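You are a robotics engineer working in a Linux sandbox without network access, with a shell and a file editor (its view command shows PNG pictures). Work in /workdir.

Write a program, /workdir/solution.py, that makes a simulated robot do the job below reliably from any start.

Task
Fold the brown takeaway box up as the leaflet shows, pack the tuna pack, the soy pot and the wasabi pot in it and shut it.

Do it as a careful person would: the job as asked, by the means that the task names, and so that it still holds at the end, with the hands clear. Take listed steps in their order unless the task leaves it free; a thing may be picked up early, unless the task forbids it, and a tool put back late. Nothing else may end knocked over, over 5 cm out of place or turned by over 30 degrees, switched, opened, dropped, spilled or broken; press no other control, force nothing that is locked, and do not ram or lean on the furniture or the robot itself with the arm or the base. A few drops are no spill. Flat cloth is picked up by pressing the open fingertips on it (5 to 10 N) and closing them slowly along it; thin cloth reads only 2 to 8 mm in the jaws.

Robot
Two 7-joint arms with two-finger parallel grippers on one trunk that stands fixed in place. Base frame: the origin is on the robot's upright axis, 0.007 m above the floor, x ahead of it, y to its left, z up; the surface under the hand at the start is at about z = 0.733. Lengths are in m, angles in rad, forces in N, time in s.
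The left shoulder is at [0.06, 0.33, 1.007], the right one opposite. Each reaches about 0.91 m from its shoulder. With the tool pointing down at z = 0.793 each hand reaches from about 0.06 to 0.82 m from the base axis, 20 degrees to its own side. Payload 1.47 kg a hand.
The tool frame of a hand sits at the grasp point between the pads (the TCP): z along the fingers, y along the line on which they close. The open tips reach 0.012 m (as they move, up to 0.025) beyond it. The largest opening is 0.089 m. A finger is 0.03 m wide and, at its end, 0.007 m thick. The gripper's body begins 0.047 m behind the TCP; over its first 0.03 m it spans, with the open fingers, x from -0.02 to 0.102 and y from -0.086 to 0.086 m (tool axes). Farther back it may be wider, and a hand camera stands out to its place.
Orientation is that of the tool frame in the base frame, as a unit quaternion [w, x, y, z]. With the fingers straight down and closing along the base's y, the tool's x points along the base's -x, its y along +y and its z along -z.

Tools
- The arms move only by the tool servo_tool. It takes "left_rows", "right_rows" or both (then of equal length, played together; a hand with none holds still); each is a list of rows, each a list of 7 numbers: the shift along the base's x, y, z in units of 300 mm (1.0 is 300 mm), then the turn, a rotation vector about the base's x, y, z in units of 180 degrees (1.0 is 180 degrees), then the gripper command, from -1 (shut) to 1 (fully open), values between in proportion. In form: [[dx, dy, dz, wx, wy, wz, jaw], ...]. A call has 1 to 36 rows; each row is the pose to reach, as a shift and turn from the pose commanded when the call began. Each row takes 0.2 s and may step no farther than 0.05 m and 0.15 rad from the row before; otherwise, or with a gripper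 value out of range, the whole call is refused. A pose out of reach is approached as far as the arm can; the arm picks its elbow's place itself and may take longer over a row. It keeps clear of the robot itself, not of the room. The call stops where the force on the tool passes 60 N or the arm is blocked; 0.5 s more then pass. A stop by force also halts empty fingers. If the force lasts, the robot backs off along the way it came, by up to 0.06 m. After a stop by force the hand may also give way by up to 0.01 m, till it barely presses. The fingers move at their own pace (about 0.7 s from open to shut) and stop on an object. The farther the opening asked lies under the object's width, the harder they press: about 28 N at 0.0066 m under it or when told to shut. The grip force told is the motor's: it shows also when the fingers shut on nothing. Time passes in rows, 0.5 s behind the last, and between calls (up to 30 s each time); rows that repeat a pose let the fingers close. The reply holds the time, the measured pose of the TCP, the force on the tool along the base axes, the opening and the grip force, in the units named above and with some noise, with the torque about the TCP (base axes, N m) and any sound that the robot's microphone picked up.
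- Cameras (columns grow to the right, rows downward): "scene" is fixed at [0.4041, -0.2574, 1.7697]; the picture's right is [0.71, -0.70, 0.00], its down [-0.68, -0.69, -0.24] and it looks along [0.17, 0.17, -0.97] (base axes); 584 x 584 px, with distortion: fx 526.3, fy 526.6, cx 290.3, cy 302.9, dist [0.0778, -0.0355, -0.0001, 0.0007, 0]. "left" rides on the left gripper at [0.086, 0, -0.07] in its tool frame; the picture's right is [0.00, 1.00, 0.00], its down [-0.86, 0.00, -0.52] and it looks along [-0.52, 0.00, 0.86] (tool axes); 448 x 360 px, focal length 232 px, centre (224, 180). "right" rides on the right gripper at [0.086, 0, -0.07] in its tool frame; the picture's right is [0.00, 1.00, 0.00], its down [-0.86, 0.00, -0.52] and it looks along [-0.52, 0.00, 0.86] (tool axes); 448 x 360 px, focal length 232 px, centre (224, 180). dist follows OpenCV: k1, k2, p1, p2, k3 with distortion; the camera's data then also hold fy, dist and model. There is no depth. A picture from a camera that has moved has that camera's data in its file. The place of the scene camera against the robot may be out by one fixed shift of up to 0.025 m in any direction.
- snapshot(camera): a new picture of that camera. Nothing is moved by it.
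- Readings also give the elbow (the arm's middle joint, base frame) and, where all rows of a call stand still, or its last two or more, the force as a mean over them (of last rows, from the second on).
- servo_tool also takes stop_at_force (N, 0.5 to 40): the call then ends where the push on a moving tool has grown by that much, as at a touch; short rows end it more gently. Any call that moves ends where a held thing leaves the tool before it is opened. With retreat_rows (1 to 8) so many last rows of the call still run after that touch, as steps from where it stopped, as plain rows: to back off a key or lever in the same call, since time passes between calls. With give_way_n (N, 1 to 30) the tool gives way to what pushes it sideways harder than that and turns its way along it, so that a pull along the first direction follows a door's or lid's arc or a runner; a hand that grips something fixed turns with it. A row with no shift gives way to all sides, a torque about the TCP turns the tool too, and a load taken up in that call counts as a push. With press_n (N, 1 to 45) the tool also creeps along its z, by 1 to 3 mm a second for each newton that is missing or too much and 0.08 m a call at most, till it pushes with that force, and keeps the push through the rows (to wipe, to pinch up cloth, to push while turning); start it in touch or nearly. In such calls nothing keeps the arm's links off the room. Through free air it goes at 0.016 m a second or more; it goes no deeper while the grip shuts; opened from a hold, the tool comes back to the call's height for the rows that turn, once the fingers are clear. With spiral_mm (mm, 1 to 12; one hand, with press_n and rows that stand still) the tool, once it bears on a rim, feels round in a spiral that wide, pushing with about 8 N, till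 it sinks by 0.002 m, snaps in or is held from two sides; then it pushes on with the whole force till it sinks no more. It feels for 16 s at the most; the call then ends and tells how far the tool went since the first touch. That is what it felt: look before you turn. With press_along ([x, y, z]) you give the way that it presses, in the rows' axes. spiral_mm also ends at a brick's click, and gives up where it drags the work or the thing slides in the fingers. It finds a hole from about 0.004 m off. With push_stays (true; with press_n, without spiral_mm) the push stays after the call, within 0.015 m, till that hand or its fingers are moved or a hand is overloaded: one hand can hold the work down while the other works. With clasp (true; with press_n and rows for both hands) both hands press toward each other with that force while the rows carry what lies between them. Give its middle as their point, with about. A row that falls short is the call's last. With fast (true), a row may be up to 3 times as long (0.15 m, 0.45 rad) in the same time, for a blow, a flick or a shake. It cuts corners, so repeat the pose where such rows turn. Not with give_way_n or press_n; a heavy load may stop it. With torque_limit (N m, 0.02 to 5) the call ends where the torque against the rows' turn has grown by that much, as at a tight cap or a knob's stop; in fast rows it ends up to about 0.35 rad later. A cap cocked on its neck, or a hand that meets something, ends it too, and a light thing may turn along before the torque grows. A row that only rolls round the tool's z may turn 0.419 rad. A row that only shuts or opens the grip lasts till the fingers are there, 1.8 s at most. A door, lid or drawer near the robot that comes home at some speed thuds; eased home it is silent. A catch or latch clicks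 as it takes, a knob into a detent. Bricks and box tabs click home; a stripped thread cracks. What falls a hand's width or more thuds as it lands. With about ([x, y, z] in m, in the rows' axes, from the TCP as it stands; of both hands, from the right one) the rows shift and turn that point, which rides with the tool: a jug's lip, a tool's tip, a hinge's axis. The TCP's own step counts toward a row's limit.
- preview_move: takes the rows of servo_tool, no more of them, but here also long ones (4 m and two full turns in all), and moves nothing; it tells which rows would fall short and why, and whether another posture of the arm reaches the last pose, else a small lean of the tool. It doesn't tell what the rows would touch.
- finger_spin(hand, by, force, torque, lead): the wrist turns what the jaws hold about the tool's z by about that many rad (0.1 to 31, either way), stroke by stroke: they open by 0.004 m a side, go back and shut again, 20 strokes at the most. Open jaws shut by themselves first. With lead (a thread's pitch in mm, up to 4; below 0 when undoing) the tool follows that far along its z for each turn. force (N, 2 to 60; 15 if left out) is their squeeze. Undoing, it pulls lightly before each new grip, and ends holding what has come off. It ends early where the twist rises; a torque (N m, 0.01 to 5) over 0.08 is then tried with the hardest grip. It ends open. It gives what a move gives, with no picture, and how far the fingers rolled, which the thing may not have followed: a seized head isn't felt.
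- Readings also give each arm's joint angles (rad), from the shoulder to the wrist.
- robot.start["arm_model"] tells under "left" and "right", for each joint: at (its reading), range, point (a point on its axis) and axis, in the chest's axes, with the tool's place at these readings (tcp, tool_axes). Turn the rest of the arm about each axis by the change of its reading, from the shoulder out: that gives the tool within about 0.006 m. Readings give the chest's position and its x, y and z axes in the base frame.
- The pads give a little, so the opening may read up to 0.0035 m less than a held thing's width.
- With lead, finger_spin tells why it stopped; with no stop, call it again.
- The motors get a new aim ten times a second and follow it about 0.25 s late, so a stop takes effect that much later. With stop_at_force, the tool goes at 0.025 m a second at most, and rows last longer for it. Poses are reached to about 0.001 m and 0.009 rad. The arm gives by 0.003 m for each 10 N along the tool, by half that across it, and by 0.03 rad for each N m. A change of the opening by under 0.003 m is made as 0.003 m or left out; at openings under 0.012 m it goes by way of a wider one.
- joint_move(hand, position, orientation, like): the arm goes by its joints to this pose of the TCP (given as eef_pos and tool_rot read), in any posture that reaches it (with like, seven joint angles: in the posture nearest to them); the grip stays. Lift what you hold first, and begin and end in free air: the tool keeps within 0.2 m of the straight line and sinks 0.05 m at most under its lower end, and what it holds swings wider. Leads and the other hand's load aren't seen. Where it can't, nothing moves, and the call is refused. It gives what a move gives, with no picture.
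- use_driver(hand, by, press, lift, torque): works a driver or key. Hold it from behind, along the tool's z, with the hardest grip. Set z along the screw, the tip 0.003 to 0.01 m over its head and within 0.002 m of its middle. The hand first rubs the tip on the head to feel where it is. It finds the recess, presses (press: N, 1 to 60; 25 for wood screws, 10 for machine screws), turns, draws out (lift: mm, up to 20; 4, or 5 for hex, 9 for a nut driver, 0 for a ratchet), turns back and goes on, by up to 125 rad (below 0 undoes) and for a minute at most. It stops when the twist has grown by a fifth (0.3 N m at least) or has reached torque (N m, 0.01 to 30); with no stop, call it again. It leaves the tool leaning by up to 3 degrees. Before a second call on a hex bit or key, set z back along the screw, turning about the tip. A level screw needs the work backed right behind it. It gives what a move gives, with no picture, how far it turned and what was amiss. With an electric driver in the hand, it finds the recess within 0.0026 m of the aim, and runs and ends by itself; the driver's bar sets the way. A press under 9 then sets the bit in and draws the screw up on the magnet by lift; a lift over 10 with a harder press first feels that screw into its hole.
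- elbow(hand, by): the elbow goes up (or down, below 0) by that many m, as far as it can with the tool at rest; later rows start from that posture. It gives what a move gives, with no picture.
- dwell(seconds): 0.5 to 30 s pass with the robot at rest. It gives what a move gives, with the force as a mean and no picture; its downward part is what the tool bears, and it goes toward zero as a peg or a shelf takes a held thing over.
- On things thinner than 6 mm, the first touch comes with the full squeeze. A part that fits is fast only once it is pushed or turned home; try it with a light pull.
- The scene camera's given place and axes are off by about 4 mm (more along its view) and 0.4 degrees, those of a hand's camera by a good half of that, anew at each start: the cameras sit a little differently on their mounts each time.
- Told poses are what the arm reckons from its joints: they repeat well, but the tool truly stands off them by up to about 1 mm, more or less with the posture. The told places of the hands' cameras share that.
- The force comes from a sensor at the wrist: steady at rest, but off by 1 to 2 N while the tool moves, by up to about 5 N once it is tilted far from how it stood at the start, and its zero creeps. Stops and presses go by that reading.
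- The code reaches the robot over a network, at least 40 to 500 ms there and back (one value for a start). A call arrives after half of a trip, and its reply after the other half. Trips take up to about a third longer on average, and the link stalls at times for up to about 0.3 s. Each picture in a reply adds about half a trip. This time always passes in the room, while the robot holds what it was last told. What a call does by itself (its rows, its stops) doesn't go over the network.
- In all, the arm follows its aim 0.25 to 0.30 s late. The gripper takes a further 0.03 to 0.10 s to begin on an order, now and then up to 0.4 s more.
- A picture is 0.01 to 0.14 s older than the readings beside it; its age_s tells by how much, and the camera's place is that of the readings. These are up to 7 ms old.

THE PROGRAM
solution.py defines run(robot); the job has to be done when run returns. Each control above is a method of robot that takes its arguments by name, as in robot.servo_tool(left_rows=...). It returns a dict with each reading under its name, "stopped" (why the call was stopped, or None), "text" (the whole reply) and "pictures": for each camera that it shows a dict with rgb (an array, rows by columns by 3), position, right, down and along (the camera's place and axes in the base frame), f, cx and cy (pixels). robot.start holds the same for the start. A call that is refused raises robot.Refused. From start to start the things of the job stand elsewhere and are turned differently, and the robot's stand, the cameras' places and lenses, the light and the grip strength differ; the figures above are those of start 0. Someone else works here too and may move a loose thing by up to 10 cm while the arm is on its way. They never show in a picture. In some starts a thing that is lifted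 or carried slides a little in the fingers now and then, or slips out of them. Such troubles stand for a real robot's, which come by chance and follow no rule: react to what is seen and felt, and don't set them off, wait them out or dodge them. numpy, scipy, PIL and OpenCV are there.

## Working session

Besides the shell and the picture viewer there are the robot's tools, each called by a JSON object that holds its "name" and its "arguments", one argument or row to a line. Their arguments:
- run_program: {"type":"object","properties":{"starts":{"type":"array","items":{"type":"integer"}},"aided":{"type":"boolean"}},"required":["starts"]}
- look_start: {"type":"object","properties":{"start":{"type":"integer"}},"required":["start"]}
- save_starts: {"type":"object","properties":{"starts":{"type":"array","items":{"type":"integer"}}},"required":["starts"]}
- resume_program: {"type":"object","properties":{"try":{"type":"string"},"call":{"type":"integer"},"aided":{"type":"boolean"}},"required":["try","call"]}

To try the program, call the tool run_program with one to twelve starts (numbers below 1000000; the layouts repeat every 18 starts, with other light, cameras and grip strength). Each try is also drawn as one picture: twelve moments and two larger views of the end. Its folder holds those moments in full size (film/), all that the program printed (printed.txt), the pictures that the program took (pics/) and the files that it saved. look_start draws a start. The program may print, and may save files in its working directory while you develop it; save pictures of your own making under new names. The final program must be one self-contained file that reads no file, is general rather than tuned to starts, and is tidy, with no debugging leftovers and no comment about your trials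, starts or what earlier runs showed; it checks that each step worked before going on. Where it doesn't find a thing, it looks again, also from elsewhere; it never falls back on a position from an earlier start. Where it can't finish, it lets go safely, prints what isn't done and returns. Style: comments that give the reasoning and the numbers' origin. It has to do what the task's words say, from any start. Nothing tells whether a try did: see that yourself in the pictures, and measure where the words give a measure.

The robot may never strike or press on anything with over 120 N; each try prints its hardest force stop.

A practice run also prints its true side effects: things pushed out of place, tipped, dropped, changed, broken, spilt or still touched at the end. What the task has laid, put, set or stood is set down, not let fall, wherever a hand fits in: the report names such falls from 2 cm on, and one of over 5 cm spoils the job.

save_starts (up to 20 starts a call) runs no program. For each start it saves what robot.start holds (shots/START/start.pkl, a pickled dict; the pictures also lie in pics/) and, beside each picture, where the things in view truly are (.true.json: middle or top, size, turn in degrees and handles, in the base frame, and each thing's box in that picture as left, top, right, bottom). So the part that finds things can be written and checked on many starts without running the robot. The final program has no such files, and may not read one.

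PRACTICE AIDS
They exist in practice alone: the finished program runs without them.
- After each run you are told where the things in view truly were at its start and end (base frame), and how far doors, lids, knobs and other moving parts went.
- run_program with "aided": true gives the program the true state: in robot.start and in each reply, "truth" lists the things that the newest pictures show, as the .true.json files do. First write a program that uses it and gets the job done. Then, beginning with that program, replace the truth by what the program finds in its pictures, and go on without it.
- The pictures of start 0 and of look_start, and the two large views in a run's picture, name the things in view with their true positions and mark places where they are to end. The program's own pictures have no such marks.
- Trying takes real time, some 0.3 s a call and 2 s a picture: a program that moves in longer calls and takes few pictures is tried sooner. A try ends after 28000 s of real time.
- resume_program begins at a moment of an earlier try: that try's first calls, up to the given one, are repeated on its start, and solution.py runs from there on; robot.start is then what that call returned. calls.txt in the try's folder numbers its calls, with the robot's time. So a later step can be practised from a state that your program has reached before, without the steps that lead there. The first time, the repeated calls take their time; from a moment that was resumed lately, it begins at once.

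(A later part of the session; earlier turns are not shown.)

```bash
cd /workdir && cat src/b_vision.py
```

```text
# ------------------------------------------------------------------------------------ vision

class View:
    """A picture with its camera. `mounts` holds each camera's error: a shift and a small turn."""

    def __init__(self, camera, picture, mounts):
        self.camera, self.picture, self.mounts = camera, picture, mounts
        self.axes = np.array([picture[key] for key in ("right", "down", "along")])
        self.rgb = cv2.GaussianBlur(picture["rgb"].astype(np.float32), (0, 0), 0.7) + 5
        # Card has about 0.45 more of this than the grey table, in any light and any shade.
        self.warmth = np.log(self.rgb[..., 0] / self.rgb[..., 2])
        self.light = np.log(self.rgb.mean(axis=2))

    def eye(self):
        return self.picture["position"] + self.mounts[self.camera][:3] @ self.axes

    def seen(self, points):
        """Points in the camera's own axes."""
        d = (points - self.eye()) @ self.axes.T
        return d + np.cross(d, self.mounts[self.camera][3:])

    def pixel_size(self, points):
        return np.abs(self.seen(points)[..., 2]) / self.picture["f"]

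    def sample(self, layer, points):
        """A layer of the picture at a 2-D array of points; NaN for those out of sight."""
        c, d = self.picture, self.seen(points)
        depth = np.maximum(d[..., 2], 1e-4)
        x, y = np.clip(d[..., 0] / depth, -1.2, 1.2), np.clip(d[..., 1] / depth, -1.2, 1.2)
        k1, k2, p1, p2, k3 = c.get("dist", np.zeros(5))
        r2 = x * x + y * y
        radial = 1 + r2 * (k1 + r2 * (k2 + r2 * k3))
        u = c["cx"] + c["f"] * (x * radial + 2 * p1 * x * y + p2 * (r2 + 2 * x * x))
        v = c["cy"] + c.get("fy", c["f"]) * (y * radial + p1 * (r2 + 2 * y * y) + 2 * p2 * x * y)
        return cv2.remap(layer, np.float32(u - 0.5), np.float32(v - 0.5), cv2.INTER_LINEAR,
                         borderValue=(np.nan,) * 3)


def level_grid(middle, half, cell):
    """A square grid of points round a middle, rows along x and columns along y."""
    steps = np.arange(-round(half / cell), round(half / cell) + 1) * cell
    return middle + steps[:, None, None] * X + steps[None, :, None] * Y


def outline_in(view, box):
    """The edge samples that bound the box in this view: their numbers, places, directions, the
    way out of the card across the line of sight, and how far the card's thickness shows that way."""
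    places, directions, normals = box.edges()
    eye = view.eye()
    out = unit(np.cross(directions, places - eye))
    margin = np.maximum(0.004, 3 * view.pixel_size(places))[:, None]
    ahead, behind = (box.covers(eye, places + way * margin * out) for way in (1, -1))
    out[ahead] *= -1
    keep = (ahead != behind) & ~box.covers(eye, places + 0.0003 * out)
    keep &= np.isfinite(view.sample(view.light, places[None])[0])
    return (np.flatnonzero(keep), places[keep], directions[keep], out[keep],
            CARD / 2 * np.abs(dot(normals, out))[keep])


def search_box(box, views, reach, turn):
    """Moves the box to the place within this reach and turn where its outline best parts warm
    from grey; good to about one cell."""
    cell = 0.005
    middle, steps = box.point([0, 0, CARD]), round(reach / cell)
    turns = np.arange(-turn, turn + 1, 2.0)
    score = np.zeros((len(turns), 2 * steps + 1, 2 * steps + 1), np.float32)
    for view in views:
        _, places, _, out, _ = outline_in(view, box)
        eye, pair = view.eye(), []
        for way in (-1, 1):     # a point just inside and one just outside, cast on the table
            rays = (places + way * 1.3 * cell * out - eye)[::2]
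            pair.append(eye + rays * (middle[2] - eye[2]) / np.minimum(rays[:, 2:], -1e-6) - middle)
        pairs = np.stack(pair, axis=1)
        pairs = pairs[np.linalg.norm(pairs, axis=2).max(axis=1) < 0.44]
        warmth = view.sample(view.warmth, level_grid(middle, 0.45 + steps * cell, cell))
        windows = np.lib.stride_tricks.sliding_window_view(warmth, score.shape[1:])
        for k, angle in enumerate(turns):
            for inside, outside in np.rint((pairs @ rot(Z, angle).T + 0.45) / cell).astype(int):
                step = windows[inside[0], inside[1]] - windows[outside[0], outside[1]]
                score[k] += np.fmin(np.fmax(step, 0.05), 0.3)
    moves = np.stack(np.meshgrid(turns, *[np.arange(-steps, steps + 1) * cell] * 2, indexing="ij"), -1)
    score -= np.abs(moves) @ [0.05, 20, 20]     # of equally good places, take the nearest
    for key, change in zip(("yaw", "x", "y"), moves.reshape(-1, 3)[score.argmax()]):
        box[key] += change


def match_edges(view, box, reach):
    """Seeks the card's edge near each sample of the outline. Gives the samples' numbers, the
    planes of sight on which they were found (camera axes), the thickness shown and the accuracy."""
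    numbers, places, directions, out, thickness = outline_in(view, box)
    if not len(numbers):
        return numbers, places, thickness, thickness
    pixel = view.pixel_size(places)[:, None]
    offsets = np.linspace(-1, 1, 41) * np.maximum(reach, 2.5 * pixel)
    line = places[:, None] + (thickness[:, None] + offsets)[..., None] * out[:, None]

    def beside(layer, by):
        points = line + by[..., None] * out[:, None]
        return np.mean([view.sample(layer, points + t * directions[:, None])
                        for t in (-0.0017, 0, 0.0017)], axis=0)

    gap = np.maximum(1.5 * pixel, reach / 8)
    step = np.nan_to_num(beside(view.warmth, -gap) - beside(view.warmth, gap))
    # Where it is much darker outside, that is a black finger in front of the card.
    step[beside(view.light, 2 * gap + 0.002) < beside(view.light, -2 * gap) - 0.8] = 0
    best = step.argmax(axis=1)
    height = step.max(axis=1)
    close = np.abs(offsets - offsets[np.arange(len(best)), best][:, None]) < 1.5 * gap
    # Blur shifts a step in warmth toward its darker side; weighting by the light undoes that.
    step = np.nan_to_num(step * close * np.exp(beside(view.light, gap) + beside(view.light, -gap)))
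    weight = np.maximum(step - 0.7 * step.max(axis=1, keepdims=True), 0) + 1e-9
    found = (line * weight[..., None]).sum(axis=1) / weight.sum(axis=1)[:, None]
    planes = unit(np.cross(view.seen(found), view.seen(found + 0.01 * directions)))
    planes *= np.sign(dot(planes, view.seen(found + 0.01 * out)))[:, None]
    good = (height > 0.14) & (best > 1) & (best < 39)
    return numbers[good], planes[good], thickness[good], np.hypot(0.0005, 0.6 * pixel[good, 0])


# How far the cameras may sit from their told places (m) and axes (rad), by the robot's data sheet.
MOUNT_PLAY = {"scene": [0.015] * 3 + [0.007] * 3, **dict.fromkeys(HANDS, [0.0025] * 3 + [0.004] * 3)}
WELL_SEEN = 0.3     # the arms may hide half of the outline; at a wrong place far less of it fits


def fit_box(box, views, play, calibrate=False):
    """Fits the entries named in `play` (with how far each may be out), and on request the
    cameras' mounts, to the card's edges. Gives the share of the outline that then lies on one."""
    mounts = views[0].mounts
    cameras = list(mounts) if calibrate else []
    start = np.concatenate([[box[key] for key in play]] + [mounts[camera] for camera in cameras])
    spread = np.concatenate([list(play.values())] + [MOUNT_PLAY[camera] for camera in cameras])

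    def errors(change, matches):
        values = start + change * spread
        box.update(zip(play, values))
        mounts.update(zip(cameras, values[len(play):].reshape(-1, 6)))
        places = box.edges()[0]
        misfit = np.concatenate([(dot(view.seen(places[numbers]), planes) + thickness) / accuracy
                                 for view, (numbers, planes, thickness, accuracy) in zip(views, matches)])
        # Cauchy's loss, so that the edges of an arm in the way count for little.
        return np.concatenate([np.sign(misfit) * np.sqrt(2 * np.log1p(misfit ** 2 / 2)), 2 * change])

    change = np.zeros(len(start))
    for reach in (0.012, 0.007, 0.004, 0.003):
        matches = [match_edges(view, box, reach) for view in views]
        result = least_squares(errors, change, args=(matches,), x_scale="jac", ftol=1e-4, max_nfev=20)
        change = result.x
        errors(change, matches)
    dev.fit(views, matches, result)  #DEV
    dev.doubt = dict(zip(play, 2 * spread * np.sqrt(np.diag(np.linalg.inv(result.jac.T @ result.jac)))))  #DEV
    in_sight = sum(len(outline_in(view, box)[0]) for view in views)
    return (np.abs(result.fun[:-len(change)]) < 1.5).sum() / max(in_sight, 100)


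def shows_at(box, views, name, angle):
    """Whether there is card where a panel would be at another angle, and where the box as it is
    thought to be has none."""
    places = Box(box, **{name: angle}).edges()[0][EDGE_PANEL == list(PANELS).index(name)]
    places = 0.7 * places + 0.3 * places.mean(axis=0)
    excess = np.concatenate([(view.sample(view.warmth, places[None])[0] - grey_warmth(view))
                             [~box.covers(view.eye(), places)] for view in views])
    dev.say("    shows", name, (excess > 0.25).sum(), (excess <= 0.25).sum())  #DEV
    return (excess > 0.25).sum() > (excess <= 0.25).sum() + 5


def table_front(views, z):
    """The table's front edge as (x at y = 0, slope): the longest straight step from the dark
    floor to the lighter top."""
    cell, middle = 0.004, np.array([0.35, -0.1, z])
    grid = level_grid(middle, 0.45, cell)
    steps = np.zeros(grid.shape[:2], np.float32)
    for view in views:
        blue = np.log(view.sample(view.rgb, grid)[..., 2])
        warmth = view.sample(view.warmth, grid)
        grey = np.abs(warmth - grey_warmth(view)) < 0.17
        steps[3:-3] += np.nan_to_num(np.clip(blue[6:] - blue[:-6], 0, 0.7)) * grey[6:]
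    ys, columns = grid[0, :, 1], np.arange(grid.shape[1])
    lines = [(x, slope) for x in np.arange(0.12, 0.56, cell) for slope in np.arange(-0.4, 0.4, 0.01)]
    return max(lines, key=lambda line: steps[
        np.rint((line[0] + line[1] * ys - grid[0, 0, 0]) / cell).astype(int), columns].sum())


def grey_warmth(view):
    """The warmth of grey things in this picture: they are the coolest of what is not dark."""
    return np.percentile(view.warmth[view.light > np.median(view.light) - 0.3], 15)


def table_grey(view):
    """The table's colour in this picture, against which other colours are judged."""
    grey = (view.light > np.median(view.light) - 0.3) & (np.abs(view.warmth - grey_warmth(view)) < 0.08)
    return np.median(view.rgb[grey], axis=0)


TUNA, SOY, WASABI = GOODS = ("tuna pack", "soy pot", "wasabi pot")
GOODS_HEIGHT = 0.02
# Length, width, their ratio and the share of its rectangle that a thing fills; then how far each may be out.
POT_SHAPE = (0.046, 0.044, 0.98, 0.8), (0.012, 0.012, 0.25, 0.08)
SHAPES = {TUNA: ((0.101, 0.049, 0.48, 0.95), (0.022, 0.016, 0.16, 0.1)), SOY: POT_SHAPE, WASABI: POT_SHAPE}


class Thing(NamedTuple):
    middle: np.ndarray
    along: np.ndarray       # the direction of its length
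    length: float
    width: float

    def outline(self):
        """Points round it, taken as a block with round ends."""
        out = np.array([rot(Z, angle) @ self.along for angle in range(0, 360, 15)])
        spine = np.linspace(-1, 1, 7)[:, None] * self.along * max(self.length - self.width, 0) / 2
        return (self.middle + spine[:, None] + out * self.width / 2).reshape(-1, 3)


def blobs_in(mask, unseen):
    """The convex outlines of a mask's patches that lie wholly in sight, without print and specks."""
    disc = cv2.getStructuringElement(cv2.MORPH_ELLIPSE, (7, 7))
    mask = cv2.morphologyEx(cv2.morphologyEx(np.uint8(mask), cv2.MORPH_CLOSE, disc), cv2.MORPH_OPEN, disc)
    return [cv2.convexHull(c) for c in cv2.findContours(mask, cv2.RETR_EXTERNAL, cv2.CHAIN_APPROX_NONE)[0]
            if 250 < cv2.contourArea(c) < 9000 and not unseen[c[:, 0, 1], c[:, 0, 0]].any()]


def find_goods(view, middle, half, grey):
    """The goods seen in a level square at the height of their tops: a red block, a black and a green
    disc. `grey` is the table's colour in this camera."""
    cell = 0.001
    grid = level_grid(middle, half, cell)
    r, g, b = np.moveaxis(np.log(view.sample(view.rgb, grid) / grey), -1, 0)
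    red = r - g - 0.7 * (g - b)     # about nil for grey, and for the brown of card and wood too
    # Glare and the tray's reflections change the colours, so several limits are tried for each.
    masks = {TUNA: [red > limit for limit in (0.12, 0.2, 0.35)],
             WASABI: [(red < -limit) & (g - b > 1.3 * (g - r)) for limit in (0.2, 0.35, 0.5)],
             SOY: [(g < np.log(limit)) & (np.abs(red) < 0.2) & (r - b < brown)
                   for limit in (0.14, 0.2, 0.28, 0.4, 0.55, 0.7) for brown in (0.4, 0.6, 0.9)]}
    _, down, depth = np.moveaxis(view.seen(grid), -1, 0)
    # The hand's own knuckles, with their round black screws, fill the picture's lowest quarter.
    unseen = cv2.dilate(np.uint8(np.isnan(g) | (down > 0.38 * depth)), np.ones((5, 5)), borderValue=1) > 0
    found = {}
    for name in GOODS:
        usual, play = SHAPES[name]
        best = 1.0
        for blobs in (blobs_in(mask, unseen) for mask in masks[name]):
            # A label may part a thing in two.
            for blob in blobs + [cv2.convexHull(np.vstack(pair)) for pair in combinations(blobs, 2)]:
                corners = cv2.boxPoints(cv2.minAreaRect(blob))[:, ::-1] * cell
                sides = sorted(np.diff(corners[:3], axis=0), key=np.linalg.norm)[::-1]
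                size, place = np.linalg.norm(sides, axis=1), grid[0, 0] + [*corners.mean(axis=0), 0]
                fill = cv2.contourArea(blob) * cell ** 2 / size.prod()
                # Seen aslant, its wall adds to the patch; less so for the pots, which taper.
                slant = (place - view.eye()) / (view.eye()[2] - place[2]) * [1, 1, 0] * GOODS_HEIGHT
                if name != TUNA:
                    slant *= 1 - 0.004 / max(np.linalg.norm(slant), 0.004)
                size, place = size - np.abs(unit(sides) @ slant[:2]), place + slant / 2
                misfit = np.hypot(np.linalg.norm((np.r_[size, size[1] / size[0], fill] - usual) / play),
                                  np.linalg.norm(place - middle) / (2 * half))
                if misfit < best:
                    best, found[name] = misfit, Thing(place, unit([*sides[0], 0]), *size)
                    dev.misfit[name] = misfit, fill  #DEV
    return found
```

```bash
cd /workdir && cat src/a_geom.py src/c_arms.py
```

```text
"""Fold the takeaway box, pack the tuna pack, the soy pot and the wasabi pot, and shut it.

The card springs back: a crease keeps about 0.6 of the angle it was bent to. Panels that have
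to stand by themselves are therefore bent far past the upright, one hand holding the work while
the other folds. The flap and one lid wing are left springy on purpose: bearing on the walls
from inside, they keep the lid shut.

Lengths are in m, angles in degrees. The box's own axes have their origin on the table under the
middle of its floor, with x to its far side, y to its front wall and z up.
"""
import re
from functools import partial
from itertools import combinations
from typing import NamedTuple

import cv2
import numpy as np
from scipy.optimize import least_squares
from scipy.spatial.transform import Rotation

X, Y, Z = np.eye(3)
HANDS = ("left", "right")
CAMERAS = HANDS + ("scene",)


class Trouble(Exception):
    """A step did not come out as it should."""


# ---------------------------------------------------------------------------------- geometry

def sind(angle):
    return np.sin(np.radians(angle))


def cosd(angle):
    return np.cos(np.radians(angle))


def unit(v):
    return np.asarray(v, float) / np.linalg.norm(v, axis=-1, keepdims=True)


def dot(a, b):
    return np.sum(a * b, axis=-1)


def wrap(angle, period=360):
    return (angle + period / 2) % period - period / 2


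def rot(axis, angle):
    return cv2.Rodrigues(unit(axis) * np.radians(angle))[0]


def raised(direction, angle):
    """A level direction turned upward."""
    return direction * cosd(angle) + Z * sind(angle)


def frame(fingers, camera):
    """Tool axes with the fingers pointing one way and the hand's camera to one side."""
    z = unit(fingers)
    x = unit(camera - z * (camera @ z))
    return np.column_stack([x, np.cross(z, x), z])


def leaning(toward, angle, camera):
    """Tool axes with the fingers down and the wrist leaning over toward a side."""
    return frame(-Z * cosd(angle) - unit(toward) * sind(angle), camera)


def tip_length(opening):
    """How far the fingertips reach past the TCP: they swing on links 55 mm long."""
    return np.sqrt(0.055 ** 2 - (opening / 2 - 0.009) ** 2) - 0.0295


class Pose(NamedTuple):
    """Place of the TCP, tool axes and opening of one hand."""
    p: np.ndarray
    R: np.ndarray
    w: float

    def shifted(self, by):
        return self._replace(p=self.p + by)

    def opened(self, w):
        return self._replace(w=w)

    def swung(self, pivot, axis, angle):
        turn = rot(axis, angle)
        return Pose(pivot + turn @ (self.p - pivot), turn @ self.R, self.w)

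    def tips(self):
        return self.p + self.R[:, 2] * tip_length(self.w)


def tips_at(point, R, w=0.0, spot=(0, 0)):
    """The pose that brings a spot of the fingertips (tool x, y from their middle) to a point."""
    return Pose(point - R @ [*spot, tip_length(w)], R, w)


# ----------------------------------------------------------------------------------- the box

# The cut of the blank, measured on pictures of it; its scale is fitted anew in each run.
CARD = 0.003
SIDE_X, END_Y, EAR_Y = 0.0865, 0.0915, 0.088      # creases round the floor, and of the ears
WALL, LID, WING_X, TUCK = 0.0512, 0.1728, 0.082, 0.042   # TUCK: depth of the wings and the flap
RIM = WALL + CARD
NEAR, FAR = -1, 1
SIDE_NAME = {NEAR: "near", FAR: "far"}


class Panel(NamedTuple):
    parent: str
    outward: np.ndarray     # across its crease, in the flat blank
    crease: float           # how far out that crease lies
    outline: np.ndarray     # convex, counter-clockwise


def cut_blank():
    def panel(parent, outward, crease, corners):
        hull = cv2.convexHull(np.float32(corners))[:, 0]
        return Panel(parent, outward, crease, np.column_stack([hull, np.full(len(hull), CARD / 2)]))

    def strip(parent, way, y0, y1, half0, half1):
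        corners = [(s * half, way * y) for s in (-1, 1) for half, y in ((half0, y0), (half1, y1))]
        return panel(parent, way * Y, y0, corners)

    top, end = END_Y + WALL, END_Y + WALL + LID
    panels = {"floor": strip("", 1, -END_Y, END_Y, SIDE_X, SIDE_X),
              "front": strip("floor", 1, END_Y, top, SIDE_X, SIDE_X),
              "top": strip("front", 1, top, 0.1494, 0.084, 0.084),
              "inner": strip("top", 1, 0.1494, 0.199, 0.084, 0.0815),
              "back": strip("floor", -1, END_Y, top, SIDE_X, SIDE_X),
              "lid": strip("back", -1, top, end, WING_X, WING_X),
              "flap": strip("lid", -1, end, end + TUCK, 0.077, 0.066)}
    ear = np.array([(0.089, EAR_Y), (0.089, 0.147), (0.125, 0.147), (0.135, 0.128), (0.135, EAR_Y)])
    wing = np.array([(WING_X, 0.149), (0.092, 0.153), (0.102, 0.162), (0.113, 0.175),
                     (0.124, 0.194), (0.124, 0.295), (WING_X, 0.309)])
    for s, name in SIDE_NAME.items():
        corners = [(s * x, y) for x in (SIDE_X, SIDE_X + WALL) for y in (-EAR_Y, EAR_Y)]
        panels[name + " side"] = panel("floor", s * X, SIDE_X, corners)
        panels[name + " front ear"] = panel(name + " side", Y, EAR_Y, ear * (s, 1))
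        panels[name + " back ear"] = panel(name + " side", -Y, EAR_Y, ear * (s, -1))
        panels[name + " wing"] = panel("lid", s * X, WING_X, wing * (s, -1))
    return panels


def sample_edges(panels, gap=0.005):
    """Points along all edges of all panels: the panel's number, the place, the edge's direction."""
    numbers, places, directions = [], [], []
    for number, panel in enumerate(panels.values()):
        for a, b in zip(panel.outline, np.roll(panel.outline, -1, axis=0)):
            count = int(np.linalg.norm(b - a) / gap)
            for t in (np.arange(count) + 0.5) / count:
                numbers.append(number)
                places.append(a + (b - a) * t)
                directions.append(unit(b - a))
    return np.array(numbers), np.array(places), np.array(directions)


PANELS = cut_blank()
EDGE_PANEL, EDGE_PLACE, EDGE_DIRECTION = sample_edges(PANELS)


class Box(dict):
    """What is known of the box: x, y, yaw, the table's z, its scale and the angle of each crease."""

    def axes(self):
        return rot(Z, self["yaw"])

    def point(self, p):
        return [self["x"], self["y"], self["z"]] + self["scale"] * np.asarray(p, float) @ self.axes().T

    def middle(self):
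        return self.point([0, 0, 0])

    def local(self, p):
        return (p - self.middle()) @ self.axes() / self["scale"]

    def apart(self, other, times=1):
        """Whether two places of the box differ by more than handling and a rough search explain."""
        return max(np.linalg.norm(self.middle() - other.middle()) / 0.016,
                   abs(self["yaw"] - other["yaw"]) / 5) > times

    def slide(self, by):
        self.update(x=self["x"] + by[0], y=self["y"] + by[1])

    def placements(self):
        """For each panel the matrix and shift that take it from the flat blank to the base frame."""
        placed = {"floor": (self["scale"] * self.axes(), self.middle())}
        for name, panel in PANELS.items():
            if panel.parent:
                M, shift = placed[panel.parent]
                fold = rot(np.cross(panel.outward, Z), self[name])
                crease = panel.outward * panel.crease + Z * CARD / 2
                placed[name] = (M @ fold, shift + M @ (crease - fold @ crease))
        return placed

    def edges(self):
        """The edge samples in the base frame: places, directions and their panels' normals."""
        M, shift = (np.array(part)[EDGE_PANEL] for part in zip(*self.placements().values()))
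        return (np.einsum("nij,nj->ni", M, EDGE_PLACE) + shift,
                np.einsum("nij,nj->ni", M, EDGE_DIRECTION), M[:, :, 2])

    def covers(self, eye, points):
        """Whether the lines of sight from the eye through the points meet card."""
        met = np.zeros(len(points), bool)
        for name, (M, shift) in self.placements().items():
            back = np.linalg.inv(M)
            origin, rays = back @ (eye - shift), (points - eye) @ back.T
            reach = (CARD / 2 - origin[2]) / (rays[:, 2] + 1e-12)
            outline = PANELS[name].outline
            inward = np.cross(Z, np.roll(outline, -1, axis=0) - outline)
            depth = (origin + reach[:, None] * rays) @ inward.T - dot(outline, inward)
            met |= (reach > 0) & (depth >= 0).all(axis=1)
        return met


# -------------------------------------------------------------------------------------- arms

FINGER_WIDE, FINGER_THICK = 0.015, 0.007    # half a finger's width; its thickness at the tip
STIFFNESS = 1700                            # N/m by which an arm gives way, at its stiffest
SHOULDER = {"left": np.array([0.06, 0.33, 1.007]), "right": np.array([0.06, -0.33, 1.007])}


def within_reach(hand, pose):
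    """Leans a hand about its fingertips toward its shoulder, as far as it takes to get there.
    By the arm's model the wrist lies 0.247 behind the TCP and 0.076 aside, and at most 0.649 from
    the shoulder; the last 0.012 of that are left unused, for a straight arm moves badly."""
    axis = np.cross(pose.R[:, 2], pose.p - SHOULDER[hand])
    for angle in np.arange(0, 25, 0.25):
        leant = pose.swung(pose.tips(), axis, angle)
        x, y, z = (leant.p - SHOULDER[hand]) @ leant.R
        if np.hypot(z - 0.247, np.hypot(x, y) - 0.076) < 0.637:
            break
    return leant


def turn_between(a, b):
    return Rotation.from_matrix(b.R @ a.R.T).as_rotvec()


def between(a, b, t):
    turn = Rotation.from_rotvec(turn_between(a, b) * t).as_matrix()
    return Pose(a.p + (b.p - a.p) * t, turn @ a.R, a.w + (b.w - a.w) * t)


def straight_rows(start, end, step, turn):
    """Rows that take both hands from one pair of poses to the next in short enough steps."""
    count = max(max(np.linalg.norm(end[h].p - start[h].p) / step,
                    np.linalg.norm(turn_between(start[h], end[h])) / turn) for h in HANDS)
    count = max(1, int(np.ceil(count)))
    return [{h: between(start[h], end[h], (i + 1) / count) for h in HANDS} for i in range(count)]


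class Arms:
    """Moves the hands through poses, and keeps track of where they are aimed and what they feel."""

    def __init__(self, robot):
        self.robot, self.reply = robot, robot.start
        self.aim = {hand: self.measured(hand) for hand in HANDS}
        self.told = dict(self.aim)      # what the robot counts rows from; a stop resets it
        self.zero = {hand: np.zeros(3) for hand in HANDS}
        self.clicks = 0

    def measured(self, hand):
        w, x, y, z = self.reply[hand + "_tool_rot"]
        return Pose(np.array(self.reply[hand + "_eef_pos"]), Rotation.from_quat([x, y, z, w]).as_matrix(),
                    self.reply[hand + "_opening"])

    def force(self, hand):
        return np.array(self.reply[hand + "_ft_force"]) - self.zero[hand]

    def tare(self, hand):
        """The force reading drifts with the hand's tilt, so it is zeroed in free air before use."""
        self.zero[hand] = np.array(self.reply[hand + "_ft_force"])

    def relaxed(self, hand):
        """Where the hand truly is, without the push that its aim adds."""
        return self.measured(hand).opened(self.aim[hand].w)

    def move(self, ways, step=0.04, turn=0.13, rest=0.0, touch=None):
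        """Takes each hand in `ways` through its poses, leg by leg together, and rests there for
        some seconds. A hand without poses keeps its aim, and so its push. With `touch` (N) the
        move ends at a touch, and tells whether there was one."""
        moving = list(ways)
        ways = {h: [way] if isinstance(way, Pose) else list(way) for h, way in {**self.aim, **ways}.items()}
        rows = [self.aim]
        for leg in range(max(map(len, ways.values()))):
            end = {hand: within_reach(hand, way[min(leg, len(way) - 1)]) for hand, way in ways.items()}
            rows += straight_rows(rows[-1], end, step, turn)
        rows = rows[1:] + rows[-1:] * round(rest / 0.2)
        while rows:
            rows = straight_rows(self.told, rows[0], 0.049, 0.149) + rows[1:]
            done, stopped = self.play(rows[:36], touch)
            if "as much as was asked" in stopped:
                self.aim.update({hand: self.told[hand] for hand in moving})
                return True
            if stopped and "held thing" not in stopped:     # the steps check their grips themselves
                self.aim = dict(self.told)
                raise Trouble(stopped)
            rows = rows[done:]
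            if stopped:     # the stop has taken all push away: it is built up again first
                rows = [self.aim] * 3 + rows
        return False

    def play(self, rows, touch):
        """One call of the servo tool; gives how many rows ran and why it stopped."""
        arguments = {"stop_at_force": touch} if touch else {}
        for hand, told in self.told.items():
            arguments[hand + "_rows"] = [
                np.r_[(row[hand].p - told.p) / 0.3, turn_between(told, row[hand]) / np.pi,
                      np.clip(row[hand].w / 0.0445 - 1, -1, 1)].tolist() for row in rows]
        self.reply = self.robot.servo_tool(**arguments)
        text, stopped = self.reply["text"], self.reply["stopped"] or ""
        self.clicks += sum(line.count("click") for line in text.splitlines() if line.startswith("heard"))
        short = "".join(re.findall(r".*out of reach.*", text))
        row = re.search(r"row (\d+)", stopped + short)
        done = int(row.group(1)) if row else len(rows)
        self.aim = dict(rows[done - 1])
        self.told = {hand: self.relaxed(hand) if stopped or hand + " hand" in short else self.aim[hand]
                     for hand in HANDS}
        return done, stopped + short

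    def go(self, hand, way, **how):
        return self.move({hand: way}, **how)

    def rise(self, hand, by, **how):
        self.go(hand, self.relaxed(hand).shifted(by * Z), **how)

    def grip(self, hand, w):
        """Sets the opening, and gives the one that the fingers reach."""
        self.go(hand, self.aim[hand].opened(w), rest=0.8)
        return self.measured(hand).w

    def squeeze(self, hand, force):
        """Squeezes for a moment harder than a plain grip does, and gives the opening afterwards.
        The only tool that sets the squeeze also rolls the wrist; the least roll is asked and undone."""
        self.reply = self.robot.finger_spin(hand=hand, by=-0.1, force=force)
        self.told = {either: self.measured(either) for either in HANDS}
        return self.grip(hand, 0)

    def push(self, forces):
        """Aims hands that are in touch so much deeper that they push with these forces."""
        for _ in range(2):
            self.move({hand: self.aim[hand].shifted((wanted + self.force(hand)) / STIFFNESS)
                       for hand, wanted in forces.items()}, step=0.005, rest=0.4)

    def touch_down(self, hand, pose, above=0.015):
        """Lowers the hand onto what should be at this pose; gives how much higher it was met."""
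        self.go(hand, pose.shifted(above * Z), rest=0.4)
        self.tare(hand)
        while self.go(hand, pose.shifted(-max(0.01, 0.8 * above) * Z), step=0.0015, touch=2):
            height = self.measured(hand).p[2] - pose.p[2]
            # The force is unsteady in motion; a true touch still shows at rest, a little deeper.
            self.go(hand, pose.shifted((height - 0.0012) * Z), rest=0.2)
            if self.force(hand)[2] > 1:
                return height
        raise Trouble(f"the {hand} hand met nothing where it was to touch down")

    def press(self, hand, pose, force=20, above=0.015):
        self.touch_down(hand, pose, above)
        self.push({hand: -force * Z})

    def unwind(self, hand, pose):
        """Goes to a pose in the plain posture, elbow up and no twist in the arm, from which all
        the later moves stay inside the joints' ranges."""
        pose, side = within_reach(hand, pose), 1 if hand == "right" else -1
        dx, dy, _ = pose.p - SHOULDER[hand]
        heading = np.arctan2(dy, dx)
        roll = wrap(np.arctan2(pose.R[1, 0], pose.R[0, 0]) - heading, 2 * np.pi)
        self.reply = self.robot.joint_move(
            hand=hand, position=pose.p.tolist(),
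            orientation=np.roll(Rotation.from_matrix(pose.R).as_quat(), 1).tolist(),
            like=np.array([side * heading, 0.2, 0, 1.9, 0, 1.0, -side * roll]).tolist())
        self.aim[hand] = self.told[hand] = self.relaxed(hand)
        if self.reply["stopped"]:
            raise Trouble(self.reply["stopped"])
```

```bash
cd /workdir && cat src/d_job.py src/g_run.py src/z_dev.py
```

```text
# --------------------------------------------------------------------------------------- job

TABLE_GUESS = 0.74          # the table's height as told, till it has been seen and touched
CAMERA_ON_HAND = np.array([0.086, 0, -0.07])
TIP_GIVE = 0.0007           # how far the fingertips give before a touch is felt
TRAY_FLOOR = 0.004
GRIP_HEIGHT = 0.0065        # fingertips this high clear the tray's rim, and their joints the next pot
SURVEY_EYES = {"left": np.array([0.58, 0.17, 0]), "right": np.array([0.56, -0.3, 0])}

# How the hands stand at the box. The left one works from the front and the right one from the
# lid's end, leaning apart so that both fit over it.
LEFT_HOLDING = leaning(Y, 45, -Y)
LEFT_FOLDING = leaning(Y, 22, X)
LEFT_UPRIGHT = leaning(Y, 0, X)
RIGHT_HOLDING = leaning(-Y, 20, -Y)
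RIGHT_FOLDING = leaning(-Y, 10, -Y)
RIGHT_UPRIGHT = leaning(-Y, 0, -Y)

# Where the goods go: a finger's room between them, and clear of where the wings and the flap come down.
SPOTS = {TUNA: (-0.034, -0.003), SOY: (0.036, -0.035), WASABI: (0.036, 0.029)}


def looking_down(eye, heading):
    """The pose that puts a hand's camera at a point, on the given side of the hand; the lean
    takes up most of the camera's slant."""
    camera = rot(Z, heading) @ X
    R = leaning(-camera, 20, camera)
    return Pose(eye - R @ CAMERA_ON_HAND, R, 0.0)


class Job:
    def __init__(self, robot):
        self.robot, self.arms = robot, Arms(robot)
        self.mounts = {camera: np.zeros(6) for camera in MOUNT_PLAY}
        self.box = Box(dict.fromkeys(PANELS, 0.0), x=0.55, y=-0.1, z=TABLE_GUESS, yaw=0.0, scale=1.0)
        self.creases = {}       # crease: the angle it should rest at, and how far that may be out
        self.cameras = HANDS    # the scene camera is too far out to measure with till it is calibrated
        self.grey = None        # the table's colour in the left hand's camera
        self.front = None       # the table's front edge
        self.tray_y = None      # how far the tray reaches toward the box
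        self.goods = {}         # where each of the goods was last seen

    def at(self, point, R, w=0.0, spot=(0, 0)):
        """A pose of the fingertips, given in the box's axes."""
        return tips_at(self.box.point(point), self.box.axes() @ R, w, spot)

    def way(self, direction):
        return self.box.axes() @ direction

    def over(self, place, height):
        return np.array([*place[:2], self.box["z"] + height])

    # ---------------------------------------------------------------------------- looking

    def look(self, cameras):
        return [View(camera, self.robot.snapshot(camera=camera)["pictures"][camera], self.mounts)
                for camera in cameras]

    def overlooking(self, height, left_heading, right_heading):
        return {"left": looking_down(self.box.point([0, 0.13, height]), left_heading),
                "right": looking_down(self.box.point([0, -0.26, height]), right_heading)}

    def expect(self, angle, play, *creases):
        """Notes where creases should rest now, for the next look to start from."""
        self.creases.update(dict.fromkeys(creases, (angle, play)))
        self.box.update(dict.fromkeys(creases, angle))

    def locate(self, strict=True):
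        """Finds the box anew, also after someone has moved it. If `strict`, that ends the step,
        for the hands then stand at the wrong places."""
        views, was = self.look(self.cameras), Box(self.box)
        self.box.update({name: angle for name, (angle, _) in self.creases.items()})
        dev.keep(self, views)  #DEV
        play = {"x": 0.02, "y": 0.02, "yaw": 5, **{name: p for name, (_, p) in self.creases.items()}}
        search_box(self.box, views, 0.12, 30)
        search_box(self.box, views, 0.04, 10)
        fitting = fit_box(self.box, views, play)
        dev.located(self, fitting)  #DEV
        if fitting < WELL_SEEN:
            self.box.update(was)
            raise Trouble("the box cannot be made out")
        if strict and self.box.apart(was):
            raise Trouble("the box is not where it was")
        return views

    def folded(self, angle, play, name):
        """Looks whether a panel that was to come to this angle has truly left its place."""
        before = self.box[name]
        self.expect(angle, play, name)
        if shows_at(self.box, self.locate(), name, before):
            self.expect(before, 15, name)
            return False
        return True

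    def survey(self):
        """Finds the blank, the goods and the table's edge, and from them the place to work at."""
        for shift in ([0, 0, 0], [-0.1, 0.08, 0], [0.06, -0.1, 0]):
            poses = {hand: looking_down(self.over(eye + shift, 0.43), 0) for hand, eye in SURVEY_EYES.items()}
            for hand in HANDS:
                self.arms.unwind(hand, poses[hand])
            self.arms.move(poses, rest=0.6)
            views, blank = self.look(CAMERAS), Box(self.box)
            search_box(blank, views[:2], 0.3, 180)
            fitting = fit_box(blank, views[:2], {"x": 0.02, "y": 0.02, "z": 0.02, "yaw": 5})
            if fitting >= WELL_SEEN:
                break
        else:
            raise Trouble("the flat box is not to be seen")
        self.box.update(blank, yaw=wrap(blank["yaw"]))
        dev.located(self, fitting)  #DEV
        self.align_scene(views[2:])
        self.front = table_front(views, self.box["z"])
        self.grey = table_grey(views[0])
        self.note_goods(views[0], SURVEY_EYES["left"], 0.3)
        # The goods lie in a row on a tray that reaches about 0.085 m to either side of them and
        # 0.055 m beyond.
        ends = [(self.goods.get(name) or self.seek(name)).middle for name in (TUNA, WASABI)]
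        row = unit(ends[1] - ends[0])
        self.tray_y = min(end[1] for end in ends) - 0.055 * abs(row[1]) - 0.085 * abs(row[0])
        dev.say("front", np.array(self.front), "tray", self.tray_y)  #DEV

    def align_scene(self, views):
        """Takes out the scene camera's fixed shift roughly, by where it shows the blank."""
        seen = Box(self.box)
        search_box(seen, views, 0.04, 0)
        self.mounts["scene"][:3] += views[0].axes @ (self.box.middle() - seen.middle())

    def calibrate(self):
        """Seen from two heights and two sides, the flat blank shows how the cameras truly sit."""
        if self.box.apart(self.work_place(), 2):
            self.place_blank()
        views = []
        for stand in ((0.3, -45, 0), (0.2, 10, 60), (0.2, -100, -90)):
            self.arms.move(self.overlooking(*stand), rest=0.6)
            views += self.look(CAMERAS)
            self.check_unmoved(views[-3:])
        dev.keep(self, views)  #DEV
        self.align_scene(views[2::3])
        fit_box(self.box, views, {"x": 0.02, "y": 0.02, "z": 0.0005, "yaw": 5, "scale": 0.02}, calibrate=True)
        self.cameras = CAMERAS
        dev.located(self, 0)  #DEV
        dev.say(self.box["scale"], {k: np.round(v * 1000, 1) for k, v in self.mounts.items()})  #DEV

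    def check_unmoved(self, views):
        """A quick look whether someone has moved the blank while the arms were on their way."""
        seen = Box(self.box)
        search_box(seen, views, 0.12, 30)
        if seen.apart(self.box):
            self.box.update(seen)
            raise Trouble("the box is not where it was")

    # --------------------------------------------------------------------- the work place

    def work_place(self):
        """The box as it should stand: square to the robot, and as near to where both arms are at
        ease as the tray, the table's edge and the leaflets behind allow. The flat blank needs more
        room, also for the right arm to get between it and the trunk."""
        x, to_tray, to_edge = (0.465, 0.125, 0.105) if self.box["front"] > 80 else (0.5, 0.23, 0.135)
        y = min(-0.145, self.tray_y - to_tray)
        edge = self.front[0] + self.front[1] * y
        return Box(self.box, x=np.clip(x, edge + to_edge, edge + 0.255), y=y, yaw=0.0)

    def place_blank(self):
        """Slides the blank square to the robot and clear of the tray, where both arms reach it.
        A fingertip in each of two opposite notches cages it, however slippery it is."""
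        arms, box = self.arms, self.box
        start, goal = (np.array([b["x"], b["y"], b["yaw"]]) for b in (box, self.work_place()))
        # For each hand: the notch, a spot on the card beside it, the way out of it, the tool's axes.
        notches = {"left": ([-0.0855, 0.163, 0], [-0.09, 0.115, CARD], [-0.007, 0.004, 0], leaning(-X, 0, -Y)),
                   "right": ([0.115, -0.163, 0], [0.11, -0.115, CARD], [0.014, -0.008, 0], leaning(-X, 14, -Y))}
        spots = {"left": (0, -FINGER_THICK), "right": (0, FINGER_THICK)}
        cards = {hand: self.at(card, R, 0, spots[hand]) for hand, (_, card, _, R) in notches.items()}
        arms.move({hand: card.shifted(0.05 * Z) for hand, card in cards.items()}, rest=0.4)
        self.check_unmoved(self.look(CAMERAS))
        heights = {hand: arms.touch_down(hand, card, 0.02) for hand, card in cards.items()}
        dev.log("touch", "both", np.array(list(heights.values())) * 1000)  #DEV
        ways = {}
        for hand, (notch, _, out, R) in notches.items():
            # The tips are rounded, and ride up on the card unless they bear on the table.
            seated = self.at(notch, R, 0, spots[hand]).shifted((heights[hand] - 0.0015) * Z)
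            beside = seated.shifted(self.way(out))
            # Skimming over the card, they pass lower than the tray's rim and cannot land on it.
            ways[hand] = [cards[hand].shifted((heights[hand] + 0.0025) * Z)] * 3
            ways[hand] += [beside.shifted((CARD + 0.004) * Z)] * 2 + [beside] * 2 + [seated]
        arms.move(ways, step=0.007, rest=0.4)
        dev.log("caged", "both")  #DEV
        if any(arms.measured(hand).p[2] > arms.aim[hand].p[2] + 0.0055 for hand in HANDS):
            raise Trouble("a finger did not get down into its notch")
        box["z"] += heights["left"] + TIP_GIVE
        ways = {hand: [] for hand in HANDS}
        for t in np.linspace(0, 1, 9)[1:]:
            x, y, yaw = start + (goal - start) * t
            # The front corners are drawn back from the tray first, and then kept off it.
            over = y + 0.2 * cosd(yaw) + 0.1 * abs(sind(yaw)) - (self.tray_y - 0.02)
            y -= max(over, 0) * min(1, 3 * t)
            for hand in HANDS:
                turned = arms.aim[hand].swung(box.middle(), Z, yaw - start[2])
                ways[hand].append(turned.shifted([x - start[0], y - start[1], 0]))
        arms.move(ways, step=0.012, rest=0.4)
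        dev.log("dragged", "both")  #DEV
        arms.move({hand: arms.relaxed(hand).shifted(0.01 * Z) for hand in HANDS}, step=0.008)
        box.update(self.work_place())
        arms.move(self.overlooking(0.3, -45, 0), rest=0.6)
        self.locate()

    def draw_box(self, grip):
        """The left hand, which has the box by a wall, slides it to the work place."""
        goal = self.work_place()
        shift = goal.middle() - self.box.middle()
        self.arms.move({"left": grip.swung(self.box.middle(), Z, -self.box["yaw"]).shifted(shift),
                        "right": self.arms.aim["right"].shifted(shift)}, step=0.012, rest=0.4)
        self.box.update(goal)

    def fetch_box(self):
        """Brings back an open box that has strayed from the work place, if it offers a hold."""
        if self.box["near side"] < 8:
            self.place_blank()
        elif self.box["near side"] > 60 and self.box["lid"] < 45:
            down, up = (self.at([-SIDE_X, 0.02, z], leaning(Y, 20, -Y), 0.04) for z in (0.03, 0.12))
            self.arms.go("left", [up, up, down], step=0.02)
            self.draw_box(self.pinch("left", "near side"))
            self.arms.grip("left", 0.04)
            self.arms.rise("left", 0.1)
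            self.locate()


    # ------------------------------------------------------------------------- recovering

    def let_go(self):
        """Takes both hands off the work, setting down first what the left one carries."""
        arms = self.arms
        arms.move({hand: arms.relaxed(hand) for hand in HANDS}, step=0.01)
        if self.carrying() and arms.force("left")[2] < 1:
            height = arms.aim["left"].tips()[2] - self.box["z"]
            arms.rise("left", -height, step=0.004, touch=3)
        # One after the other, so that the left hand still steadies the box when the lid springs back.
        for hand, aside in (("right", -0.06 * Y), ("left", 0.06 * Y)):
            if arms.measured(hand).w > arms.aim[hand].w + 0.001:
                arms.grip(hand, arms.measured(hand).w + 0.015)
            back = arms.aim[hand].shifted(-0.05 * arms.aim[hand].R[:, 2])
            high = back.shifted(max(self.box["z"] + 0.24 - back.p[2], 0) * Z)
            arms.go(hand, [back, high, high.shifted(aside)], step=0.02)

    def recover(self):
        """Stands back, finds the box anew and brings it to the work place if it has strayed."""
        self.let_go()
        if self.tray_y is not None:
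            for hand, pose in self.overlooking(0.36, -45, -45).items():
                self.arms.unwind(hand, pose)
            self.locate(strict=False)
            if self.box.apart(self.work_place(), 2) and self.cameras == CAMERAS:
                self.fetch_box()

    def attempt(self, step):
        """Tries a step a few times, each time from a fresh look; gives whether it worked."""
        for _ in range(4):
            try:
                step()
                return True
            except (Trouble, self.robot.Refused) as trouble:
                print("Trouble:", trouble)
                dev.log(f"TROUBLE {trouble}", "both"); self.look(CAMERAS)  #DEV
            try:
                self.recover()
            except (Trouble, self.robot.Refused) as trouble:
                print("Trouble in standing back:", trouble)
                dev.log(f"TROUBLE2 {trouble}", "both")  #DEV
        return False


def run(robot):
    job = Job(robot)
    job = dev.begin(robot)  #DEV
    plan = {
        "laying the flat box ready": [job.survey, job.place_blank, job.calibrate],
        "folding the sides up": [job.fold_near_side, job.fold_far_side],
        "folding the ears in": [job.fold_back_ears, job.fold_front_ears],
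        "raising and locking the front wall":
            [job.crease_front, job.right_sides, job.raise_front, job.lock_front],
        "folding the back wall, the wings and the flap":
            [job.bring_box_near, job.refold_back_ears, job.crease_lid, job.fold_wing_and_flap],
        **{"packing the " + name: [partial(job.pack, name)] for name in GOODS},
        "shutting the lid": [job.tuck_wing, job.tuck_flap]}
    for number, steps in enumerate(plan.values()):
        steps = (s for s in steps if dev.stage(job, s))  #DEV
        if not all(job.attempt(step) for step in steps):
            print("Not done:", "; ".join(list(plan)[number:]))
            dev.stage(job, 'failed')  #DEV
            return
    print("The box is folded, packed and shut.")
    dev.stage(job, 'end')  #DEV

import pickle, base64, traceback
np.set_printoptions(precision=4, suppress=True, linewidth=220)
class Spy:
    def __init__(s, r): s.r = r; s.start = r.start; s.Refused = r.Refused; dev.note(r.start)
    def __getattr__(s, k):
        f = getattr(s.r, k)
        def g(**a):
            dev.n += 1
            try: rep = f(**a)
            except s.Refused as e: dev.say('   REFUSED', k, str(e)[:300]); raise
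            dev.note(rep)
            if k not in ('snapshot', 'preview_move'):
                odd = [l[:200] for l in rep['text'].split('\n') if not l.startswith(('t:', 'stops so far', 'left_', 'right_', 'chest', 'left joints allow', 'right joints allow')) and 'as much as was asked' not in l]
                if odd: dev.say('   !', dev.n, odd)
                if any('out of reach' in l for l in odd): dev.say({h: rep[h + '_joint angles'] for h in HANDS})
                dev.trace.append((dev.n, {k: v for k, v in rep.items() if k.startswith(('left_', 'right_')) or k == 't'}, dev.ang()))
            return rep
        return g
SHORT = {'left side': 'far side', 'right side': 'near side', 'left front ear': 'far front ear', 'right front ear': 'near front ear', 'left back ear': 'far back ear', 'right back ear': 'near back ear', 'front wall': 'front', 'wall top': 'top', 'inner wall': 'inner', 'back wall': 'back', 'lid': 'lid', 'lid flap': 'flap', 'left lid wing': 'far wing', 'right lid wing': 'near wing'}
def abbr(k): return ''.join(w[0] for w in k.split()) if ' ' in k else k[:3]
class dev:
    n = 0; misfit = {}; T = {}; LOG = open('log.txt', 'w'); trace = []; told = {}
    def say(*a): print(*a, file=dev.LOG, flush=True)
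    def note(rep):
        for t in dev.T.values(): t['old'] = True
        for t in rep.get('truth', []):
            k = t['name'].replace('brown takeaway box ', ''); dev.T[SHORT.get(k, k)] = dict(t)
    def ang(): return {k: t['now'] for k, t in sorted(dev.T.items()) if 'now' in t}
    def changes():
        out = []
        for k, v in dev.ang().items():
            if abs(v - dev.told.get(k, 0)) >= 1.5: out.append(f'{abbr(k)}={v:.0f}'); dev.told[k] = v
        return ' '.join(out)
    def off():
        b = dev.T.get('brown takeaway box'); B = dev.job.box
        if not b: return ''
        e = B.local(np.array(b['centre'])) * 1000
        return f"box{'~' if b.get('old') else ''}({e[0]:.1f},{e[1]:.1f},{e[2]-1.5:.1f},{wrap(b['yaw']-180-B['yaw']):.1f}" + (f",tilt {b['tilt']})" if b.get('tilt') else ')')
    def log(tag, hand=None, *more):
        A = dev.job.arms; s = ''
        for h in (HANDS if hand == 'both' else [hand] if hand else []):
            e = (A.measured(h).p - A.aim[h].p) * 1000; F = A.force(h)
            s += f" {h[0].upper()} e({e[0]:.0f},{e[1]:.0f},{e[2]:.0f}) F({F[0]:.1f},{F[1]:.1f},{F[2]:.1f}) w{A.measured(h).w*1000:.1f}"
        dev.say(f'{dev.n} {tag}{s}', dev.off(), dev.changes(), *more)
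    def fit(views, matches, result):
        k = np.cumsum([0] + [len(m[0]) for m in matches])
        dev.q = ' '.join(f'{v.camera[0]}{(np.abs(result.fun[a:b]) < 1.5).sum()}/{b - a}' for v, a, b in zip(views, k, k[1:]))
    def keep(job, views):
        pickle.dump((dict(job.box), dict(job.creases), {k: v.copy() for k, v in job.mounts.items()}, [(v.camera, v.picture) for v in views], dev.T, job.grey), open(f'look{dev.n:03d}.pkl', 'wb'))
    def located(job, q):
        B = job.box; doubt = dev.doubt; dev.q = f'q{q:.2f}'
        dev.say(f"{dev.n}  LOC ({B['x']:.3f},{B['y']:.3f},{B['yaw']:.1f})", dev.off(), dev.q, *([f"+-({doubt['x']*1000:.1f},{doubt['y']*1000:.1f},{doubt['yaw']:.2f})"] + [f"{abbr(k)}:{B[k]:.0f}/{dev.ang().get(k, -99):.0f}" for k in job.creases if k in doubt and doubt[k] < 1.5 and job.creases[k][1] > 3] if doubt else []))
    def goods(found):
        for k, g in found.items():
            t = dev.T.get(k)
            dev.say('   ', k, g.middle[:2], np.round([g.length * 1000, g.width * 1000], 1), *([np.round((g.middle - t['centre']) * 1000, 1), t['size'], round(wrap(np.degrees(np.arctan2(g.along[1], g.along[0])) - t['yaw'], 180), 1) if k == TUNA else ''] if t else []))
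    def begin(robot):
        job = dev.job = Job(Spy(robot)); dev.on = STATE is None
        if STATE:
            dev.n, d, a, dev.T = pickle.loads(base64.b64decode(STATE))
            job.box = Box(d.pop('box')); job.goods = {k: Thing(*v) for k, v in d.pop('goods').items()}; job.__dict__.update(d)
            job.arms.aim = {h: Pose(*v) for h, v in a[0].items()}; job.arms.zero = a[1]; job.arms.told = {h: Pose(*v) for h, v in a[-1 if len(a) > 2 else 0].items()}
        return job
    def stage(job, name):
        if not isinstance(name, str): name = getattr(name, '__name__', None) or name.args[0].split()[0]
        if name == FIRST: dev.on = True
        if not dev.on: return False
        d = {k: v for k, v in job.__dict__.items() if k not in ('robot', 'arms')}; d['box'] = dict(job.box); d['goods'] = {k: tuple(v) for k, v in d.get('goods', {}).items()}
        pickle.dump((dev.n, d, ({h: tuple(p) for h, p in job.arms.aim.items()}, job.arms.zero, {h: tuple(p) for h, p in job.arms.told.items()}), dev.T), open(f'state_{name}.pkl', 'wb'))
        pickle.dump(dev.trace, open('trace.pkl', 'wb'))
        dev.say(f"== {name} call {dev.n} t {job.arms.reply['t']}", dev.off(), ' '.join(f'{abbr(k)}={v:.0f}' for k, v in dev.ang().items() if abs(v) > 1.5))
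        if name == LAST: dev.on = False
        return dev.on
```

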